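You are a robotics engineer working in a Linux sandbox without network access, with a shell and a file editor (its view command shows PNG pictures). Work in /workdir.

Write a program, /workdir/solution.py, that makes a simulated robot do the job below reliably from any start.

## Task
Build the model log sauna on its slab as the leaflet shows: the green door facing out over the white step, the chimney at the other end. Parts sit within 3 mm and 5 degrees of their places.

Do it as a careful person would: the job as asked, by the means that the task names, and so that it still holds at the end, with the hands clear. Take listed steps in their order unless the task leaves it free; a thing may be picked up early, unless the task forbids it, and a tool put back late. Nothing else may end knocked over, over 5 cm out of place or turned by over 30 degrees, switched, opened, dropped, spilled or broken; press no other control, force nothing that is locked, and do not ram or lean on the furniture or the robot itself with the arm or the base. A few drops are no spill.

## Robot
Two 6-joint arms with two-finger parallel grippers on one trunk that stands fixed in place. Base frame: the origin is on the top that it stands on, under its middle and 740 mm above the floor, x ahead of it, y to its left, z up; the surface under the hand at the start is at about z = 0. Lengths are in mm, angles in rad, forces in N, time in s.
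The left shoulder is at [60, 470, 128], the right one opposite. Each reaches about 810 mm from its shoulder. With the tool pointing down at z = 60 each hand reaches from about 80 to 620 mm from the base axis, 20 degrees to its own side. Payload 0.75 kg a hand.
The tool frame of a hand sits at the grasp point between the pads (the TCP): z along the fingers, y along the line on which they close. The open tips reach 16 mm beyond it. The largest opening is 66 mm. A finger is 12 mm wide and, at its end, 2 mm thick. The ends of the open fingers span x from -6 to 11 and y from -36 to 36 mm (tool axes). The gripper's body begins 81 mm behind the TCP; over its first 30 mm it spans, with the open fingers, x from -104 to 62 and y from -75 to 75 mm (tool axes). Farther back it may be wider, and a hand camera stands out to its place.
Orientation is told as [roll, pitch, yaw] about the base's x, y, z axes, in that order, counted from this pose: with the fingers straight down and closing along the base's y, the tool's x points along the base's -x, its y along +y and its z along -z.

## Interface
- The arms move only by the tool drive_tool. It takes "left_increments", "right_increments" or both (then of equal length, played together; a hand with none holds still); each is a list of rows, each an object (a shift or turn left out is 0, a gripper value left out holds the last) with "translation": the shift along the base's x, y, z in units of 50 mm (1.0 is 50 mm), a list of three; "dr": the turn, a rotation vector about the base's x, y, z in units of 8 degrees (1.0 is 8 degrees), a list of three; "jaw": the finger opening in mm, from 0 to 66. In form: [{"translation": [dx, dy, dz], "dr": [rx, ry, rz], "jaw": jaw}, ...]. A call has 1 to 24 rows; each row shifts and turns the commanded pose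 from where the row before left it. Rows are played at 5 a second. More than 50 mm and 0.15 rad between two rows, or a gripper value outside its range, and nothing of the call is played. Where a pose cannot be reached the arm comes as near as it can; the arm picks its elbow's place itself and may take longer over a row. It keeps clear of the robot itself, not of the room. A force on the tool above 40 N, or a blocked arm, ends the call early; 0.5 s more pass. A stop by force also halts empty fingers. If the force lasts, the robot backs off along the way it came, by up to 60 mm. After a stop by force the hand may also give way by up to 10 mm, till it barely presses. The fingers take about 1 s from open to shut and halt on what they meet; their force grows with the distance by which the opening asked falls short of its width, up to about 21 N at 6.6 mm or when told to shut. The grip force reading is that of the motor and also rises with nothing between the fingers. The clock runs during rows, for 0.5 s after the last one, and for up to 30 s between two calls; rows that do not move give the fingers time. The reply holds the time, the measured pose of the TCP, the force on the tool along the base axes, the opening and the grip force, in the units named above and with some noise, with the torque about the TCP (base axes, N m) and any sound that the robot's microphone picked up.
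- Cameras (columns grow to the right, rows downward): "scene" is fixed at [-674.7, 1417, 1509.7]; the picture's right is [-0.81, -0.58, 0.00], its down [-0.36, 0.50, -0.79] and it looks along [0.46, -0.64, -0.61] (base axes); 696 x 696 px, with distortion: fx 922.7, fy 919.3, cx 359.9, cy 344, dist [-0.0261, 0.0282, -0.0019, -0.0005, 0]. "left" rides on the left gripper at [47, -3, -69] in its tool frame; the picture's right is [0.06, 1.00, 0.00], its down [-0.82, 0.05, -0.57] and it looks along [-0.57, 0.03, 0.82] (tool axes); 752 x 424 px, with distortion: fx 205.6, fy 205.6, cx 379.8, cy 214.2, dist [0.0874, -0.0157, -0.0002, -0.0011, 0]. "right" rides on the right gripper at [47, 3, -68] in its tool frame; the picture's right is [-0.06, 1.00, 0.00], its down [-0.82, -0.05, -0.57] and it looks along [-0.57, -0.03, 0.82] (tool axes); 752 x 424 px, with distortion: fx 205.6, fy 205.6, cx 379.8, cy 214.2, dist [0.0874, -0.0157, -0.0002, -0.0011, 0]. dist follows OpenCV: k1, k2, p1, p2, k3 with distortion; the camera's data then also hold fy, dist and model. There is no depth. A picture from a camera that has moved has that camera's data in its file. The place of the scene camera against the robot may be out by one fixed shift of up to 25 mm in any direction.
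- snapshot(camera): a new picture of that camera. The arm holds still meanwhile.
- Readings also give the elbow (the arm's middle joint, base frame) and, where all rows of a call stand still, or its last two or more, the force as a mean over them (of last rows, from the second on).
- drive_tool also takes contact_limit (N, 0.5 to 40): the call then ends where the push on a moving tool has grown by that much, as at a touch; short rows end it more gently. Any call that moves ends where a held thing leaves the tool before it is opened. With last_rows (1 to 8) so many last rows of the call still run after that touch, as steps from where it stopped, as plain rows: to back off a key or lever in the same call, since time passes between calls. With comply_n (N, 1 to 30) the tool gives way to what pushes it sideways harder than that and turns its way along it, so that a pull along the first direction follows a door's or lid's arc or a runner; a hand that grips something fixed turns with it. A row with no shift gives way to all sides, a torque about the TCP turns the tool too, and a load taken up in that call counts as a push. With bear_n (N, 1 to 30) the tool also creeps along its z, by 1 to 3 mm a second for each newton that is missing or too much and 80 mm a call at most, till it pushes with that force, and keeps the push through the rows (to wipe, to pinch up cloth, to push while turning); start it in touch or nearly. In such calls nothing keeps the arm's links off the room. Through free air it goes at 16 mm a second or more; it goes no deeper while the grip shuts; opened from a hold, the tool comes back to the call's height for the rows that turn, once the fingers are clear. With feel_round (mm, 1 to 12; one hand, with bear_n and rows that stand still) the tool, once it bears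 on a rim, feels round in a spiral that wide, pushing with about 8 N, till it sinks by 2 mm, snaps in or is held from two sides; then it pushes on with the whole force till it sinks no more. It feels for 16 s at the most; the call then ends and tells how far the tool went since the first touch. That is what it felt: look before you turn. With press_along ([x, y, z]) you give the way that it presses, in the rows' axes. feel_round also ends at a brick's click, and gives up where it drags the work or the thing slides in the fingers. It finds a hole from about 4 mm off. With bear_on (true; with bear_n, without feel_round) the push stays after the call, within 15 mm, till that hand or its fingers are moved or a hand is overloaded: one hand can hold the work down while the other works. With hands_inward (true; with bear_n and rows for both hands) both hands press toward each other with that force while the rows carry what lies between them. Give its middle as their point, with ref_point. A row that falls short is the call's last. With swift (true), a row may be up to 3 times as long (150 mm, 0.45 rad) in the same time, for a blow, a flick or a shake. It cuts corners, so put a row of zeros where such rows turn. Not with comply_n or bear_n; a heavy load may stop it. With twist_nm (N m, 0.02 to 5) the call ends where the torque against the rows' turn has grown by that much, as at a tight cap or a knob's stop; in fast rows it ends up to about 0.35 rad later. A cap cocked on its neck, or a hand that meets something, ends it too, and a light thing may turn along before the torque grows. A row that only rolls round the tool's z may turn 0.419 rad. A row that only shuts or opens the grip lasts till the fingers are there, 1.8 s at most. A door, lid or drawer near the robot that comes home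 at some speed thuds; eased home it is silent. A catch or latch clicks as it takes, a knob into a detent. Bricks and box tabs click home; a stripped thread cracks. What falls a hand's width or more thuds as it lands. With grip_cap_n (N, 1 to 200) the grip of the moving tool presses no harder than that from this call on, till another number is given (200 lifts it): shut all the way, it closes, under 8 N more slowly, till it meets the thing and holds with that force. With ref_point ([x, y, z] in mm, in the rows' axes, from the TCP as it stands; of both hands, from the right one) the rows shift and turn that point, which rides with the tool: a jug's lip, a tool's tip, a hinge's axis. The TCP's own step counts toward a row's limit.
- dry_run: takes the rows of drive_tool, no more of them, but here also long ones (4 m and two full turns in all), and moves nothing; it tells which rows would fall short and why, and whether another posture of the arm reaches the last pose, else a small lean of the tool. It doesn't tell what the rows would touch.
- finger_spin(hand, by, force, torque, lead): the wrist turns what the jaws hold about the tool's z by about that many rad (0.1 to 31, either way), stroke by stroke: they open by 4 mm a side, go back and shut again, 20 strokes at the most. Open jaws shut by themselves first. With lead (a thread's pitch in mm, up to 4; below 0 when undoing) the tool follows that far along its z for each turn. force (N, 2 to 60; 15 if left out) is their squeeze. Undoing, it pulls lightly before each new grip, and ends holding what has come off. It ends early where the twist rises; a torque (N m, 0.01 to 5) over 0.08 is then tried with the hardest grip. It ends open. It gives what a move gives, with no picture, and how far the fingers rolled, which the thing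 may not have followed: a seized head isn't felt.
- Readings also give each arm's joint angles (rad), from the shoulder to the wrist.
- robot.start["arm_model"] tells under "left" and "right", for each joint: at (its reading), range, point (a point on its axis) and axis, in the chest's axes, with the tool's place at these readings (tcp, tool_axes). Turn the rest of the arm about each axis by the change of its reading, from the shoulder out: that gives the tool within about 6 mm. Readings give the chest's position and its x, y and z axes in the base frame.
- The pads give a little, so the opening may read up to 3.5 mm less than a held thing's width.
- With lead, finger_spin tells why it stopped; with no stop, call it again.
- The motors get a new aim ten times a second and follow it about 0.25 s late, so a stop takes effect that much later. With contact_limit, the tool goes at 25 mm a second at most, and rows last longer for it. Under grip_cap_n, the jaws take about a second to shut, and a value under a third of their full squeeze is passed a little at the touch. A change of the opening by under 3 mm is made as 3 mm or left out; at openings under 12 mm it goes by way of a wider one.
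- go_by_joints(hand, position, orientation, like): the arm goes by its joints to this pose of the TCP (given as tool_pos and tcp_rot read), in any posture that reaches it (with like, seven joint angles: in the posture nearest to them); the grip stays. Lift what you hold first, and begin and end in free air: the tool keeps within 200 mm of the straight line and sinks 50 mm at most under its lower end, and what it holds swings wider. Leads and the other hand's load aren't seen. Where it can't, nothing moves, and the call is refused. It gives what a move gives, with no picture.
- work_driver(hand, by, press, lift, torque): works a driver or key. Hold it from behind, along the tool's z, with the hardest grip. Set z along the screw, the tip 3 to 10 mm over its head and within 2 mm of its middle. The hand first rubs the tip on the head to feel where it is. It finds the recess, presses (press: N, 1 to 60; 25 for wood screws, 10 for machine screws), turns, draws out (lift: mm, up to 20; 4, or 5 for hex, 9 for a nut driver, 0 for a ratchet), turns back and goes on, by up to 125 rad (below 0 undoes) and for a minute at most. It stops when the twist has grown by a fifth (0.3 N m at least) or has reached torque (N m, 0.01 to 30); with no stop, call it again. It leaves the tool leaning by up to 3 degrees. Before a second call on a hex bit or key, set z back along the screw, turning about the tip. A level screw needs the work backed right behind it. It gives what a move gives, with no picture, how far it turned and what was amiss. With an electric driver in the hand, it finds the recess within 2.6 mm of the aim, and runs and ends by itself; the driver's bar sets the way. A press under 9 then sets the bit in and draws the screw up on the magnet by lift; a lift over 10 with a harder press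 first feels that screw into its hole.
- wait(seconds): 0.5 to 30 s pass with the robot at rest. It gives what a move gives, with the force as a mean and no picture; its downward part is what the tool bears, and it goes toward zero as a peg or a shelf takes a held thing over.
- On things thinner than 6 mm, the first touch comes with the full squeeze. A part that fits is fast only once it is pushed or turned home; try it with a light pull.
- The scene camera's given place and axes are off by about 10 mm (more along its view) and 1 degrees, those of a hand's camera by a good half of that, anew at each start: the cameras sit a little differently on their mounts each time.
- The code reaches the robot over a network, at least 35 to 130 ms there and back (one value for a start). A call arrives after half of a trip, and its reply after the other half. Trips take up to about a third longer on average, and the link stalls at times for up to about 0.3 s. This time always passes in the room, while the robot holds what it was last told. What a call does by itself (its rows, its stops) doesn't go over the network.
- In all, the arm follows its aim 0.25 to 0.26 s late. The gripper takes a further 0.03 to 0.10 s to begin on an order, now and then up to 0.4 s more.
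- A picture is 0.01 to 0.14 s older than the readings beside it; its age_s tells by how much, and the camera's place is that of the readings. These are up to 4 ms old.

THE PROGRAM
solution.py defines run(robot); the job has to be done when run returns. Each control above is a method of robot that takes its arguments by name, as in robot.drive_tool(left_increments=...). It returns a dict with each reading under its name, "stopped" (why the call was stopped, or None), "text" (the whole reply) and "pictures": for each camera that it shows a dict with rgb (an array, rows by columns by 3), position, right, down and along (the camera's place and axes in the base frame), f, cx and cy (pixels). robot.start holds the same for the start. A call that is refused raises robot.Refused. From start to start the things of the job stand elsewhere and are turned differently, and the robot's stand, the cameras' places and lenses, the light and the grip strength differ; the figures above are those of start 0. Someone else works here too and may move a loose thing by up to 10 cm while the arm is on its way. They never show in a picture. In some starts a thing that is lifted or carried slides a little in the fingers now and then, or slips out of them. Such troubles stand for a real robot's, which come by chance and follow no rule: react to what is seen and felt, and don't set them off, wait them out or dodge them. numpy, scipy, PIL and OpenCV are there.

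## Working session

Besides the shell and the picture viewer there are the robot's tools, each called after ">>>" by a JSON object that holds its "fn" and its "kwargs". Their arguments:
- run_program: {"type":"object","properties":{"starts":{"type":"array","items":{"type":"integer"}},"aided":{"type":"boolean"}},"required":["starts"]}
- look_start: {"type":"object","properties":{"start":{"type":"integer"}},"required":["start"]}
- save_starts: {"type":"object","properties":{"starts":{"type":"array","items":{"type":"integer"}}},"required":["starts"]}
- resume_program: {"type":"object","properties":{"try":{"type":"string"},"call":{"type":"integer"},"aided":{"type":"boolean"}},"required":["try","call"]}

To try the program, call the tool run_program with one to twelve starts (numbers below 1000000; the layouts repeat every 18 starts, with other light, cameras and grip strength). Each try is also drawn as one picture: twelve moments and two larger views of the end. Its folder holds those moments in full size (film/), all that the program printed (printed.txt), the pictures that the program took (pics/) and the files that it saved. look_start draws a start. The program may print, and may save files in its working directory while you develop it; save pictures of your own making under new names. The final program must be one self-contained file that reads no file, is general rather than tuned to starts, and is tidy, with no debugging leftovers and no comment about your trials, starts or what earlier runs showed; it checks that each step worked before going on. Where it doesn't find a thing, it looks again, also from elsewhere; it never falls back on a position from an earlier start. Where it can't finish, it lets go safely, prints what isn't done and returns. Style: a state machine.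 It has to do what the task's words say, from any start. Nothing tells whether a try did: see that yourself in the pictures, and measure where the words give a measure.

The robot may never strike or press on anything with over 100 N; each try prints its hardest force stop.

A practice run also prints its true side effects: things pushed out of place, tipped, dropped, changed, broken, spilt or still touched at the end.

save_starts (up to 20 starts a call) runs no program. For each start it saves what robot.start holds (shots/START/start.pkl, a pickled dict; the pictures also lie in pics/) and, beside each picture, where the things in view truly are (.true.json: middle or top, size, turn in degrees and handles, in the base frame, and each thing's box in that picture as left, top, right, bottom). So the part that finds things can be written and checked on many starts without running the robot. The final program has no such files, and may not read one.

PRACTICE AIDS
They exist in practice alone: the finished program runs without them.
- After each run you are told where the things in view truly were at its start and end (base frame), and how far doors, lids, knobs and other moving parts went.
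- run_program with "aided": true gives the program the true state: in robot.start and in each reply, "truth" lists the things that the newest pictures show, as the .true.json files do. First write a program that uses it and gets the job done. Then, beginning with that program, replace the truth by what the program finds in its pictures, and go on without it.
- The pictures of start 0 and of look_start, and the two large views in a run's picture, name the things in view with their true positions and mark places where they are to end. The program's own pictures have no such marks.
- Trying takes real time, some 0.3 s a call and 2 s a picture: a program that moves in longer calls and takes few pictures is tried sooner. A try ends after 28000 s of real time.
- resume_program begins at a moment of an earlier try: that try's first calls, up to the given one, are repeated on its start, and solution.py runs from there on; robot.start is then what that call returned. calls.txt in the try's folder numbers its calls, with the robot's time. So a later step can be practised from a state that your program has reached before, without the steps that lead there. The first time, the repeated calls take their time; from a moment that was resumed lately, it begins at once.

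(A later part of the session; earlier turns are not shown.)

```bash
cd /workdir && wc -l src/*.py && cat dev/build.sh && cat dev/tail.py
```

```text
    71 src/a_head.py
   139 src/b_shapes.py
   138 src/c_edges.py
    63 src/d_kin.py
   193 src/e_arm.py
   222 src/f_world.py
   217 src/g_find.py
   350 src/h_plan.py
   601 src/i_main.py
  1994 total
#!/bin/sh
cd /workdir; cat src/*.py dev/tail.py "$@" > solution.py; python -c "import ast;ast.parse(open('solution.py').read())"


# ================= dev tail
import pickle, time as _time, traceback, os
np.set_printoptions(precision=1, suppress=True, linewidth=220)
LOG = open('log.txt', 'w'); REC = []; NOW = dict(t=0., calls=0, pics=0, state='', b=None, cpu=_time.process_time())
U = np.r_[1, 1, 1, [57.3] * 3]
def say(*a): print(f"[{NOW['calls']:4d} {NOW['t']:6.1f}]", *a, file=LOG, flush=True)
def name(b): W = NOW['b'].world; return b.kind[:2] + (str(W.parts.index(b)) if b in W.parts else '')
def dump(W):
    bodies = [W.slab, W.leaflet] + W.parts; goals = list(LEVEL)
    return dict(errors=[a.errors.copy() for a in W.arms], lead=[a.lead for a in W.arms], aim=[a.aim for a in W.arms], cov=W.cov.astype(np.float32), mounts=[c.mount for c in NOW['b'].cameras.values()],
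                bodies=[(None if b.parent is None else 'slab' if b.parent is W.slab else b.parent.side, b.local, goals.index(b.goal) if b.goal else None) for b in bodies])
class Spy:
    def __init__(s, r):
        s.r, s.start, s.Refused = r, r.start, r.Refused
        if 'BASE' in globals():
            o = pickle.load(open(f'/workdir/runs/{BASE}/start.pkl', 'rb')); s.start = {**o, **{k: v for k, v in r.start.items() if k not in ('pictures', 'arm_model')}}
    def __getattr__(s, k):
        def f(**kw):
            try: o = getattr(s.r, k)(**kw)
            except s.r.Refused as e: say('REFUSED', k, e); raise
            NOW['calls'] += 1; NOW['t'] = o.get('t', NOW['t'])
            if o.get('stopped'): say('STOPPED', o['stopped'], '|', o['text'][:1400].replace('\n', ' ')); EVENTS.append(f"STOP@{NOW['calls']}")
            else:
                odd = [l for l in o['text'].split('\n') if any(w in l.lower() for w in ('sound', 'thud', 'click', 'short', 'hear', 'crack'))]
                if odd: say('NOTE', ' '.join(odd)[:300])
            if o.get('truth'): NOW['truth'] = o['truth']
            return o
        return f
def _wrap(cls, k, after):
    f = getattr(cls, k)
    def g(self, *a, **kw):
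        o = f(self, *a, **kw); after(self, o, *a, **kw); return o
    g.__name__ = k; setattr(cls, k, g)
def _shot(cam, v):
    v.n = len(REC); REC.append(dict(side=v.arm.side, q=v.q, width=v.width, state=NOW['state'], call=NOW['calls'], world=dump(NOW['b'].world), truth=NOW.get('truth')))
    cv2.imwrite(f'v{v.n:03d}.png', v.rgb[..., ::-1])
_wrap(Camera, 'shoot', _shot)
def _fit(W, t, v, members, *a):
    if W.probe in members or NOW['state'] == 'survey': return
    say(f'  fit v{v.n}', ' '.join(f"{name(b)}:{x.score:.2f}/{x.seen:.0f}" for b, x in t.items()), 'view', v.arm.errors[17:] * U)
    o = W.outline; im = cv2.resize((255 * (v.rgb / 255.) ** .8).astype(np.uint8), None, fx=2, fy=2, interpolation=cv2.INTER_CUBIC)
    for p, w, m in zip(o.pixel, o.weight / o.worth, o.miss):
        cv2.circle(im, tuple(np.round(((p + .5) * 2 - .5) * 16).astype(int).tolist()), 20, (0, 255, 0) if w > .5 and abs(m) < 2 else (0, 255, 255) if w > 0 and abs(m) < 2 else (255, 0, 0), -1, cv2.LINE_8, 4)
    cv2.imwrite(f'o{v.n:03d}.jpg', im[..., ::-1])
_wrap(World, 'fit', _fit)
def _load(b, o):
    p = b.held(); say('  load', o, 'in hand', step_of(inv(p.local @ b.job.grip.pose)) * U, 'to seat', step_of(inv(b.place()) @ p.pose()) * U if NOW['state'] == 'align' else '', 'w', b.arm.width)
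_wrap(Builder, 'watch_load', _load)
_wrap(Arm, 'settle', lambda a, o, T, within, point=(0, 0, 0), **k: say('  settle', o, gap(T @ pose(point), a.tool() @ pose(point)) * U, 'slack', round(a.slack(T))))
_wrap(Arm, 'glide', lambda a, o, T, **k: say('  glide', gap(T, a.tool()) * U))
_wrap(Arm, 'lower', lambda a, o, h: say('  lower', round(h, 1), step_of(inv(NOW['b'].place()) @ NOW['b'].job.part.pose()) * U))
_wrap(Arm, 'jaws', lambda a, o, w: say('  jaws', round(w), a.width))
_wrap(Builder, 'go', lambda b, o, T, *a, **k: say('  go', b.arm.side, T[:3, 3], gap(T, b.arm.tool()) * U))
_wrap(Builder, 'forget', lambda b, o, p: say('  FORGET', name(p), b.lost[p][:3, 3]))
_seated = seated
def seated(shape, seat, T):
    o = _seated(shape, seat, T); d = step_of(inv(seat) @ T) * U
    if abs(d[:3]).max() < 30 and abs(d[5]) < 40: say('  seated', o, d)
    return o
def _job(P, j):
    if j: G = j.grip.pose @ pose(PAD); say('JOB', name(j.part), j.arm.side, f'cost {j.cost:.1f} lean {np.degrees(np.arcsin(j.grip.pose[2, 0])):.0f} at', G[:3, 3], 'from', j.part.pose()[:3, 3], 'to', 'goal' if j.goal else 'table', None if j.place is None else j.place[:3, 3])
_wrap(Planner, 'next_job', _job)
def _meet(P, x, job, taker):
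    if x: say('MEET', f'cost {x.cost:.1f}', (x.tool @ x.local)[:3, 3], 'giver z', x.tool[:3, 2] * 10, 'taker z', (x.tool @ x.local @ x.grip.pose)[:3, 2] * 10, 'at', x.grip.frame[:3, 3], 'lean', round(np.degrees(np.arcsin(x.grip.pose[2, 0]))))
_wrap(Planner, 'meeting', _meet)
_wrap(Builder, 'locate', lambda b, o, p, views, guesses: say('  LOCATE', name(p), len(guesses), o, '' if p.local is None else (p.pose()[:3, 3], 'z axis', p.pose()[:3, 2] * 10)))
EVENTS = []
def _state(k):
    f = getattr(Builder, k)
    def g(self):
        NOW['state'] = k; NOW['b'] = self; say(k.upper())
        if k in ('recover', 'search', 'rummage', 'set_aside', 'inspect', 'offer'): EVENTS.append(f"{k}@{NOW['calls']}")
        if k == 'choose': pickle.dump(dump(self.world), open(f"w{NOW['calls']:04d}.pkl", 'wb'))
        o = f(self)
        if k in ('survey', 'search', 'rummage', 'inspect'):
            for b in [self.world.slab, self.world.leaflet] + self.world.parts:
                if k == 'survey' or not b.goal: say('   ', name(b), 'MISSING' if b.local is None else (b.pose()[:3, 3], np.degrees(rotvec(b.pose()))))
            for a in self.arms: say('   ', np.degrees(a.errors[:6]), a.errors[6:9])
        return o
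    g.__name__ = k; setattr(Builder, k, g)
for _k in 'survey search rummage inspect offer take_over separate choose approach grip lift carry align seat release verify set_aside recover finish'.split(): _state(_k)
def run(robot):
    t0 = _time.time(); b = NOW['b'] = Builder(Spy(robot)); pickle.dump(robot.start, open('start.pkl', 'wb'))
    try: MAIN(b)
    except Exception: traceback.print_exc(file=LOG); print(traceback.format_exc()[-900:])
    finally:
        pickle.dump(REC, open('rec.pkl', 'wb'))
        for p in b.world.parts:
            if p.goal: say('END', name(p), gap(p.goal.place, p.local)[:3], p.pose()[:3, 3])
        print(f"real {_time.time() - t0:.0f} cpu {_time.process_time() - NOW['cpu']:.0f} sim {NOW['t']:.0f} calls {NOW['calls']} pics {len(REC)}", *EVENTS)
def MAIN(b): b.run()
```

```bash
cd /workdir && cat src/i_*.py
```

```text
# ---------------------------------------------------------------- the state machine

def looking(x, y, z, yaw=0, pitch=0):
    return flat(x, y, z, np.radians(yaw)) @ pose(turn=(0, -np.radians(pitch), 0)) @ DOWN


# Where the left hand goes to see its half of the table (x, y, z, yaw, pitch), and where it waits; the right hand mirrors it.
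SURVEY = np.array([(260, 40, 260, 0, 0), (290, 90, 170, -90, 0), (260, 0, 170, 90, 0), (400, 110, 220, 0, 0), (500, 260, 250, 0, 0),
                   (540, 470, 260, 0, 10), (350, 360, 270, 0, 0), (330, 520, 260, -90, 0), (190, 400, 260, 0, -10), (140, 200, 260, 0, -10)])
ELSEWHERE = np.array([20, 30, -30, 40, 5])             # how a further look differs from these
PARKED = (230, 470, 250, 0, 0)
SIDE_LOOKS, ALL_ROUND = [(35, -45), (35, 45)], [(35, -75), (35, 0), (35, 75), (5, 0)]     # slants and headings of near looks, degrees
STANDS = list(itertools.product(range(-25, 66, 15), range(-120, 121, 15), (220, 260, 320, 400)))     # slants, headings and distances to choose from
ON_TABLE = spread(3, .1, .2, 1.5)                      # how far a part may lie from where it was last seen
NEAR_SEAT, PERCHED, SEATED = spread(1.5, 1.5, 1.5, 1), spread(5, 3, 3, 3), spread(.8, .3, .3, .4)
DRAGGED = spread(2, .2, .2, .5)                        # the roof slides on the gables
IN_HAND = np.r_[1.5, .5, 1.5, np.radians([1, 2, .7])]  # how far it may have shifted in the fingers, in the tool's frame
SLID = np.r_[8, 1, 5, np.radians([2, 10, 2])]
ANYHOW = np.r_[6, 4, 4, np.radians([15, 6, 6])]         # how rough a guess is, in the part's own frame
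ROLLED, HELD_OUT = np.r_[5, 3, 3, np.radians([4, 6, 6])], spread(5, 5, 3, 3)
ALIGNED = np.array([.7, .7, 1.8, .025, .025, .008])
SURE = 0.68                                            # the share of a part's edges that leaves no doubt
TRIES, PATIENCE = 12, 700                              # the setbacks and the seconds allowed for one part
Guess = namedtuple('Guess', 'pose deviations parent handicap')


class Shifted(Exception):
    """The house is not where it was."""


def mirrored(arm, view):
    return looking(*view * np.array([1, arm.sign, 1, arm.sign, 1]))


class Builder:
    """Each state does one step, checks it and returns the next state."""

    def __init__(self, robot):
        self.robot, self.arms = robot, [Arm(robot, side) for side in ('left', 'right')]
        self.cameras = {arm: Camera(robot, arm) for arm in self.arms}
        self.world = World(self.arms)
        self.planner = Planner(self.world)
        self.arm, self.job, self.meeting, self.lost, self.leads, self.sweeps = self.arms[0], None, None, {}, [], 0
        self.start_afresh()

    def start_afresh(self):
        """Drops what was learnt from the setbacks with the last part."""
        self.setbacks, self.trim, self.confirmed = 0, np.zeros(3), set()
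        for arm in self.arms:
            arm.troubles.clear()

    def run(self):
        state, reached = self.survey, {}
        while state:
            now = max(arm.time for arm in self.arms)
            reached.setdefault(len(self.house()), now)
            if state in (self.choose, self.rummage, self.inspect) and now > reached[max(reached)] + PATIENCE:
                state = self.finish
            try:
                state = state()
            except (Stopped, self.robot.Refused):
                state = self.setback(self.recover)
            except Shifted:
                state = self.setback(self.follow_house)

    def setback(self, state):
        """Counts a step that went wrong. The state comes next, unless too many did."""
        self.setbacks += 1
        return state if self.setbacks <= TRIES + 4 else self.finish

    # ---- moving

    def held(self):
        return next((part for part in self.world.parts if part.parent is self.arm), None)

    def other(self):
        return next(arm for arm in self.arms if arm is not self.arm)

    def other_holds(self):
        return any(part.parent is self.other() for part in self.world.parts)

    def bulk(self, jaw):
        """Points on the hand, with its jaws at their widest on the way to an opening, and on what it holds."""
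        part = self.held()
        return np.vstack([hand(max(self.arm.width, jaw or 0))] + ([apply(part.local, part.shape.wires)] if part else []))

    def obstacles(self):
        """The relief that a moving hand keeps over. While a part is missing, it may lie on top of the house."""
        heaped = [(body.shape, raised(body.pose(), 35)) for body in self.house()[1:] if self.missing()]
        return Relief(self.world.scene(without=self.held()) + heaped)

    def go(self, target, jaw=None, within=35):
        self.arm.travel(route(self.arm, target, self.bulk(jaw), self.obstacles()), jaw=jaw, still=1)
        self.arm.must_be_near(target, within)

    def use(self, arm):
        """Changes to an arm; the other one gets out of its way."""
        if arm is not self.arm:
            self.go(mirrored(self.arm, PARKED))
            self.arm = arm

    def place(self):
        """Where the job's part is to come to rest."""
        job = self.job
        return self.world.slab.pose() @ pose(self.trim) @ self.planner.seat(job.goal, job.place) if job.goal else job.place

    def height(self):
        return gap(self.place(), self.job.part.pose())[2]

    def seize(self, stance, pick, grip, back):
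        """Comes in on the job's part against a direction and shuts the fingers; their opening tells whether they have it."""
        arm, part, target = self.arm, self.job.part, stance @ pick
        near = pose(28 * back) @ target
        arm.glide(near)
        arm.settle(near, np.array([3, 3, 4, .05, .05, .05]), PAD, tries=2)
        arm.glide(target)
        if gap(target, arm.tool())[:3] @ back > 7:
            return False
        arm.settle(target, np.array([1.5, 1.5, 1.5, .03, .03, .03]), PAD, tries=4)
        arm.jaws(0)
        if abs(arm.width - grip.width) > 5:
            return False
        slip = (inv(grip.frame) @ inv(stance) @ arm.tool() @ pose(PAD))[:3, 3] * (1, 0, 1)
        quarters = round(roll_of(inv(stance) @ part.pose()) / (np.pi / 2))
        self.world.put(part, rolled(inv(pose(grip.frame[:3, :3] @ slip) @ grip.pose), quarters * np.pi / 2), np.zeros(6), arm)
        self.world.loosen(part, IN_HAND)
        return True

    # ---- looking

    def shoot_from(self, target):
        target, jaw = self.arm.within_reach(target), None if self.held() else OPEN
        room = self.obstacles().room(apply(target, self.bulk(jaw)), 15)
        self.go(self.arm.within_reach(raised(target, max(0, 25 - room))), jaw, within=np.inf)
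        return self.cameras[self.arm].shoot()

    def glance(self):
        """A view from where the hand is. Raises Shifted where it plainly does not show the house at its place."""
        world, view = self.world, self.cameras[self.arm].shoot()
        members, state = self.visible(view, self.house()), world.state()
        if members and not self.meeting and world.slab not in self.confirmed:
            tally = Tally(sum(tally.sums for tally in world.fit(view, members).values()))
            world.restore(state)
            if tally.seen > 60 and tally.score < 0.25:
                raise Shifted
        return view

    def sweep(self, arm):
        """Views of an arm's half of the table; every other sweep takes them from elsewhere."""
        self.use(arm)
        return [self.shoot_from(mirrored(arm, view + self.sweeps % 2 * ELSEWHERE)) for view in SURVEY]

    def look_around(self, point, looks):
        """Views of a point from as near to the given slants and headings as the hand gets with ease and with the point in sight."""
        if point[1] * self.arm.sign < -110 and not self.held():
            self.use(self.other())
        arm, relief, obstacles, views = self.arm, self.planner.relief(without=self.held()), self.obstacles(), []
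        ahead = np.degrees(np.arctan2(*(point - arm.chain.shoulder)[1::-1]))
        top = np.r_[point[:2], max(point[2], relief.around(point[None], 15)[0])]

        def eye(slant, heading, far=260):
            return apply(looking(*point, ahead + heading, slant), (0, 0, -far))

        def tool(slant, heading, far):
            return looking(*eye(slant, heading, far), ahead + heading, slant - 12) @ pose(-self.cameras[arm].mount[:3, 3])

        def usable(stand):
            T, in_sight = tool(*stand), relief.room(np.linspace(top, eye(*stand), 30), 0) > -10
            return in_sight and obstacles.room(apply(T, self.bulk(OPEN)), 15) > 25 and arm.radius(T) > 150 and arm.at_ease(T)

        stands = list(STANDS)
        for slant, heading in looks:
            stands.sort(key=lambda stand: np.linalg.norm(eye(*stand) - eye(slant, heading)) + 0.3 * abs(stand[1] - heading))
            stand = next(filter(usable, stands), None)
            if stand:
                views.append(self.shoot_from(tool(*stand)))
                stands = [other for other in stands if np.linalg.norm(eye(*other) - eye(*stand)) > 70]
        return views or [self.cameras[arm].shoot()]

    def visible(self, view, bodies, least=0.05):
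        return [body for body in bodies if body.local is not None and view.sight(body.points()) > least]

    def house(self):
        return [self.world.slab] + [part for part in self.world.parts if part.goal]

    def missing(self):
        return [part for part in self.world.parts if part.local is None]

    def forget(self, part):
        self.lost[part] = part.pose()
        part.parent = part.local = part.goal = None

    def review(self, view):
        """Fits all that a view shows well, and forgets loose parts that are not there any more."""
        loose = self.visible(view, self.planner.loose(), 0.25)
        for part in loose:
            self.world.loosen(part, ON_TABLE / (3 if part.parent else 1))
        for body in self.world.check(view, self.visible(view, self.house(), 0.15) + loose):
            if body in loose and body not in self.confirmed:
                self.forget(body)

    def measure(self, part, views):
        """Fits the house, and with it a part unless that is missing. Gives the tallies of the part and of the house."""
        sums = np.zeros((2, 5, 2))
        for view in views:
            members = self.visible(view, [body for body in self.house() if body is not part]) + [part] * (part.local is not None)
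            for body, tally in self.world.fit(view, members).items() if members else ():
                sums[int(body is not part)] += tally.sums
        return Tally(sums[0]), Tally(sums[1])

    def locate(self, part, views, guesses):
        """Fits a part from guesses. Keeps the best fit that explains the views better than the house alone does, and tells whether there was one."""
        world, fits = self.world, []
        part.local = None
        state, relief = world.state(), self.planner.relief()
        _, alone = self.measure(part, views)
        for T, deviations, parent, handicap in guesses:
            world.restore(state)
            world.put(part, T, deviations, parent)
            tally, house = self.measure(part, views)
            apart = not any(clash(part.shape, part.pose(), other) for other in self.planner.loose() if other is not part)
            borne = relief.room(part.points(), 5) < 5 and on_table(part.pose()[:3, 3])
            if apart and borne and tally.seen > 20 and tally.score - handicap > FITS and tally.net + house.net - alone.net > 0.15 * tally.seen:
                fits.append((tally.score - handicap, parent, world.state()))
        _, part.parent, best = max(fits, key=lambda fit: fit[0], default=(0, None, state))
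        part.local = None
        world.restore(best)
        return bool(fits)

    def near_seat(self, seat):
        """Guesses for a part that lies in a seat, or on top of it."""
        return [Guess(seat, NEAR_SEAT, self.world.slab, 0), Guess(raised(seat, 5), PERCHED, self.world.slab, 0.02)]

    def build_in(self, part, views):
        """Counts a part as built in if it lies in a seat which is due, and tells whether it does."""
        for goal in self.planner.due() if part.parent is self.world.slab else ():
            for seat in alike(goal.kind, self.planner.seat(goal, goal.place)):
                if goal.kind == part.kind and seated(part.shape, seat, part.local):
                    self.world.put(part, seat, SEATED, self.world.slab)
                    self.measure(part, views)
                    part.goal = goal
                    self.start_afresh()
                    return True
        return False

    def identify(self, views, point=None):
        """Seeks the missing parts: upright on the table, where they were, at their seats and, around a point, lying in any way."""
        for view in views:
            self.review(view)
        missing = self.missing()
        find(self.world, views, missing)
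        for part in self.missing() if point is None else missing:
            guesses = [Guess(T, ON_TABLE, None, 0) for T in (part.local, self.lost.get(part))
                       if T is not None and apply(T, part.shape.points)[:, 2].min() < 3]
            for goal in self.planner.due():
                guesses += self.near_seat(self.planner.seat(goal, goal.place)) * (goal.kind == part.kind)
            if point is not None:
                guesses += [Guess(T, ANYHOW, None, 0.06) for T in tumbled(views, part.kind, self.world.scene(without=part), point)]
            if self.locate(part, views, guesses):
                self.build_in(part, views)

    def audit(self, views):
        """Forgets the parts of the house that the views do not bear out; those above them count as loose again."""
        built = self.house()[1:]
        tallies = [self.world.fit(view, self.house()) for view in views]
        for part in built:
            tally = Tally(sum(tally[part].sums for tally in tallies))
            if part.goal and tally.seen > 80 and tally.score < 0.35:
                for other in built:
                    if other.goal and LEVEL[other.goal] > LEVEL[part.goal]:
                        other.goal = None
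                self.forget(part)

    def reopen_roof(self):
        """Counts the roof and the chimney as loose again if the roof has slid out of its place."""
        roof, chimney = self.world.parts[-2:]
        if roof.goal and chimney.goal and abs(gap(roof.goal.place, roof.local)[:2]).max() > 3:
            roof.goal = chimney.goal = None

    def watch_load(self):
        """Takes a picture to learn how the held part lies against the hand and the house; tells whether it was seen."""
        world, part, view = self.world, self.held(), self.glance()
        if self.hand_empty():
            return False
        state, fits = world.state(), []
        rolls = [] if self.meeting or self.askew() else (0, np.pi / 2, -np.pi / 2) if part.kind in LOGS else [0]
        for doubt, roll, handicap in [(IN_HAND, None, 0), (SLID, None, 0.05)] + [(None, roll, 0.1) for roll in rolls]:
            world.restore(state)
            if roll is not None:
                world.put(part, rolled(inv(self.job.grip.pose), roll), ROLLED, self.arm)
            unseen = world.state()
            if roll is None:
                world.loosen(part, doubt)
            score = self.measure(part, [view])[0].score - handicap
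            if score <= FITS:
                world.restore(unseen)
            fits.append((max(score, FITS - handicap) - self.width_misfit(part), score > FITS, world.state()))
            if fits[-1][0] > 0.75:
                break
        _, seen, best = max(fits, key=lambda fit: fit[0])
        world.restore(best)
        return seen

    def width_misfit(self, part):
        """How much the fingers' opening speaks against the pose of a held part."""
        width = max(sum(part.shape.span(inv(part.local) @ pose(PAD + (0, 0, z)))) for z in (-6, 0, 6))
        return 0.1 * np.clip(abs(width - PAD_GIVE - self.arm.width) - 1, 0, 2.5)

    def hand_empty(self):
        return self.arm.width < 5

    def askew(self):
        """Whether a log is caught across its corners: it then holds the fingers wider apart than it is high."""
        return self.job.part.kind in LOGS and self.arm.width > np.ptp(self.job.part.shape.points[:, 2]) - 0.5

    def misheld(self):
        """Whether the held part has no place yet, or lies in the hand so that it cannot be brought there."""
        job, local = self.job, self.job.part.local
        if job.place is None or (job.goal and (abs(local[1, 2]) > 0.25 or self.askew())):
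            return True
        slid = np.linalg.norm(step_of(local @ job.grip.pose) * (1, 1, 1, 80, 80, 80)) > 6
        tool = raised(self.place(), 0 if job.goal else 4) @ inv(local)
        return slid and np.isinf(effort(self.arm, tool, job.grip, self.planner.relief(without=job.part)))

    # ---- states

    def survey(self):
        """Looks over the whole table, learns the arms' errors from the slab and finds the parts."""
        world, views = self.world, []
        for self.arm in self.arms:
            self.go(mirrored(self.arm, PARKED))
        for arm in self.arms:
            own = self.sweep(arm)
            if not self.sweeps:
                self.cameras[arm].calibrate(own)
            views += own
        self.sweeps += 1
        if not find_slab(world, views):
            self.setbacks += 3
            return self.setback(self.survey)
        find(world, views, [world.leaflet] + world.parts)
        for arm in self.arms:
            world.doubt(world.rows[arm][:-6], ARM_SPREAD / 3)
        for body in world.known():
            world.loosen(body, ON_TABLE)
        for view in views:
            world.check(view, self.visible(view, [world.slab] + world.parts, 0.15))
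        find(world, views, [body for body in [world.leaflet] + world.parts if body.local is None])
        return self.rummage if self.missing() else self.choose

    def choose(self):
        """Picks the next move."""
        self.meeting = None
        if self.world.slab.local is None:
            return self.survey
        self.reopen_roof()
        if not self.planner.open_goals() or self.setbacks > TRIES:
            return self.finish
        if self.lost:
            return self.search
        self.job = self.planner.next_job()
        if self.job:
            return self.approach
        for part in self.planner.loose(self.planner.due()[0].kind):
            self.forget(part)
        self.setbacks += 3
        return self.rummage

    def search(self):
        """Looks for a lost part from around where it was last seen. If that was over the house, checks the house too."""
        part, T = next(iter(self.lost.items()))
        point = apply(T, part.shape.middle)
        over_house = np.linalg.norm(gap(T, self.world.slab.pose())[:2]) < 150
        point[2] = self.planner.relief().around(point[None], 50)[0] if over_house else 12
        views = self.look_around(point, ALL_ROUND)
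        self.identify(views, point)
        for lead in clues(self.world, views, [part.kind])[:2] if part.local is None else ():
            if part.local is None:
                self.identify(self.look_around(lead, ALL_ROUND), lead)
        self.confirmed |= {other for other, was in self.lost.items() if other.local is not None and abs(gap(was, other.pose())).max() < 5}
        self.lost = {other: was for other, was in self.lost.items() if other.local is None and other is not part}
        if part.local is None and not part.goal:
            return self.setback(self.rummage)
        if over_house:
            self.audit(views)
        return self.setback(self.choose)

    def follow_house(self):
        """Seeks the slab, with all that stands on it, around where it was; failing that, from elsewhere."""
        world, slab, before = self.world, self.world.slab, self.world.slab.local
        views = self.look_around(apply(before, slab.shape.middle), ALL_ROUND) if self.setbacks % 2 else self.sweep(self.arm)
        others = [(body.shape, body.pose()) for body in world.known() if body not in self.house() + [self.held()]]
        places = [T for _, T in peaks(tint_map(views, 'grey', others), slab.shape, 2)]
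        state, fits = world.state(), []
        for T in [before] + [T @ flat(0, 0, 0, k * np.pi / 2) @ start for T in places for k in range(4) for start in STARTS[:3]]:
            if T is before or abs(gap(before, T)[5]) < 1.2:
                world.restore(state)
                world.put(slab, T, spread(*GUESSED['slab']))
                tally = Tally(sum(tally.sums for tally in self.measure(slab, views)))
                fits.append((tally.score * (tally.seen > 100), world.state()))
        score, best = max(fits, key=lambda fit: fit[0])
        world.restore(best)
        moved = np.linalg.norm(gap(before, slab.local) * (1, 1, 1, 100, 100, 100)) > 5
        if score < FITS or not moved:
            world.restore(state)
        if score < FITS:
            return self.setback(self.follow_house) if self.setbacks % 2 else self.finish
        if moved:
            self.planner.foreseen.clear()
            self.audit(views)
            return self.set_aside if self.held() else self.choose
        self.confirmed.add(slab)
        return self.carry if self.held() else self.choose

    def rummage(self):
        """Looks over the whole table again."""
        views = [view for arm in self.arms for view in self.sweep(arm)]
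        self.sweeps += 1
        self.identify(views)
        self.lost, self.leads = {}, clues(self.world, views, {part.kind for part in self.missing()})
        self.leads.append(apply(self.world.slab.pose(), (0, 0, max(body.points()[:, 2].max() for body in self.house()))))
        return self.inspect

    def inspect(self):
        """Takes a near look at the next place where a missing part may lie."""
        if not (self.missing() and self.leads):
            return self.choose
        point = self.leads.pop(0)
        self.identify(self.look_around(point, ALL_ROUND), point)
        self.lost = {part: was for part, was in self.lost.items() if part.local is None}
        return self.inspect

    def approach(self):
        """Goes over the part and makes sure that it still lies there."""
        job = self.job
        before = job.part.pose()
        self.use(job.arm)
        self.go(raised(job.part.stance() @ job.pick, HOVER), job.grip.opening)
        self.review(self.glance())
        if self.lost:
            return self.search
        return self.grip if np.linalg.norm(gap(before, job.part.pose())[:3]) < 10 else self.setback(self.choose)

    def grip(self):
        job = self.job
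        return self.lift if self.seize(job.part.stance(), job.pick, job.grip, np.array([0, 0, 1])) else self.setback(self.recover)

    def lift(self):
        self.arm.glide(raised(self.arm.tool(), HOVER))
        return self.carry if self.watch_load() else self.setback(self.recover)

    def carry(self):
        if self.misheld():
            return self.setback(self.set_aside)
        self.go(self.arm.within_reach(raised(self.place() @ inv(self.job.part.local), HOVER)))
        return self.align

    def align(self):
        """Brings the part to just over its seat, till a picture shows it there."""
        arm, job, part = self.arm, self.job, self.job.part
        sink, within = (SINKS[part.kind], ALIGNED) if job.goal else (3, 3 * ALIGNED)
        for _ in range(4):
            if not self.watch_load() and (job.goal or self.hand_empty()):
                return self.setback(self.recover)
            if self.misheld():
                return self.setback(self.set_aside)
            target = arm.above(raised(self.place() @ inv(part.local), sink - 1), 4.5)
            miss = gap(part.pose(), target @ part.local)
            if (abs(miss) < 1.3 * within).all():
                break
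            if np.linalg.norm(miss * (1, 1, 1, 100, 100, 100)) > 8:
                arm.glide(raised(target, 2))
            arm.settle(target, within, part.local[:3, 3])
        return self.seat

    def seat(self):
        """Lowers the part till it is at its height or rests on something, without pressing on it."""
        arm, part = self.arm, self.job.part
        arm.lower(self.height())
        if self.height() > 1:
            arm.lower(min(self.height(), 3))
        if self.job.goal and self.height() > min(SINKS[part.kind] - 1, 7) and self.setbacks % 3 < 2:
            arm.glide(raised(arm.tool(), 8))
            return self.setback(self.align)
        return self.release

    def release(self):
        arm, job, world = self.arm, self.job, self.world
        if job.goal:
            world.put(job.part, self.planner.seat(job.goal, job.place), NEAR_SEAT, world.slab)
            for roof in self.planner.below(job.goal) if job.part.kind == 'chimney' else ():
                world.loosen(roof, DRAGGED)
        else:
            world.put(job.part, job.place, ON_TABLE)
        arm.jaws(job.grip.opening)
        arm.glide(raised(arm.tool(), HOVER))
        return self.verify

    def verify(self):
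        """Looks whether the part has come to rest in its place; in doubt, also from the sides."""
        job, part, views = self.job, self.job.part, [self.cameras[self.arm].shoot()]
        if not job.goal:
            self.review(views[0])
            return self.choose
        seat, state = part.local, self.world.state()
        tally, house = self.measure(part, views)
        if tally.score > SURE and house.found > 25 and self.build_in(part, views):
            return self.choose
        self.world.restore(state)
        views = self.look_around(part.pose()[:3, 3], SIDE_LOOKS) + views
        if not self.locate(part, views, self.near_seat(seat)):
            part.parent, part.local = self.world.slab, seat
            self.forget(part)
        elif self.build_in(part, views):
            return self.choose
        else:
            self.trim = self.trim - gap(seat, part.local)[:3].clip(-4, 4) * (0.5, 0.5, 0)
        return self.setback(self.choose)

    def set_aside(self):
        """Changes the job so that the held part goes onto the table, where it can be taken anew: upright, unless it is held askew."""
        job = self.planner.put_down(self.job, roll_of(self.job.grip.pose @ self.job.part.local) if self.askew() else 0)
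        self.job = job or self.job
        return self.carry if job else self.offer

    def offer(self):
        """Holds out a part that this hand cannot set down upright, for the other hand to take."""
        self.meeting = self.planner.meeting(self.job, self.other())
        if not self.meeting:
            return self.finish
        self.world.put(self.job.part, self.meeting.local, np.zeros(6), self.arm)
        self.world.loosen(self.job.part, IN_HAND)
        self.go(self.meeting.tool)
        self.watch_load()
        return self.setback(self.recover) if self.hand_empty() else self.take_over

    def take_over(self):
        """The other hand comes in from its side, looks at the part and grips it."""
        giver, part, grip = self.arm, self.job.part, self.meeting.grip
        self.arm = self.other()
        near, beside = retreat(self.arm, part.pose() @ grip.pose)
        self.go(beside, grip.opening)
        self.arm.glide(near)
        self.world.put(part, part.local, HELD_OUT, giver)
        strays = self.world.check(self.cameras[self.arm].shoot(), [part])
        if strays or not self.seize(part.pose(), grip.pose, grip, -near[:3, 2]):
            return self.setback(self.recover)
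        self.job, self.arm = self.job._replace(arm=self.arm, grip=grip, goal=None, place=None), giver
        return self.separate

    def separate(self):
        """Takes this hand away from the part that the other one holds."""
        arm = self.arm
        arm.jaws(min(arm.width + JAW_ROOM, OPEN))
        for T in retreat(arm, arm.tool()):
            arm.glide(T)
        self.use(self.other())
        return self.set_aside if self.watch_load() else self.setback(self.recover)

    def recover(self):
        """After a stop or a failed check: finds out whether the part is still in the hand, and backs off upward."""
        arm, part = self.arm, self.held()
        arm.take(self.robot.wait(seconds=1))
        arm.troubles.append(arm.tool())
        self.confirmed.clear()
        if self.other_holds():
            return self.separate
        if part and self.hand_empty():
            self.forget(part)
        if self.job and not part and arm.width < self.job.grip.opening - 4:
            arm.jaws(self.job.grip.opening)
        arm.glide(arm.within_reach(raised(arm.tool(), 25)))
        if not self.held():
            return self.choose
        return self.set_aside if self.setbacks >= 5 and self.job.goal else self.carry

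    def finish(self):
        """Lets go of what is still held, takes the hands away and tells what is not done."""
        if self.other_holds():
            with suppress(Stopped, self.robot.Refused):
                self.separate()
            self.arm = self.job.arm
        part = self.held()
        if part:
            with suppress(Stopped, self.robot.Refused):
                self.arm.drive([raised(self.arm.aim, -self.planner.relief(without=part).room(part.points(), 0) - 10)], contact_limit=5)
            self.forget(part)
            with suppress(Stopped, self.robot.Refused):
                self.arm.jaws(self.job.grip.opening)
                self.arm.glide(raised(self.arm.tool(), HOVER))
        for self.arm in self.arms:
            with suppress(Stopped, self.robot.Refused):
                self.go(mirrored(self.arm, PARKED))
        missing = [goal.kind for goal in self.planner.open_goals()]
        print('Not placed: ' + ', '.join(missing) if missing else 'The sauna is built.')


def run(robot):
    Builder(robot).run()
```

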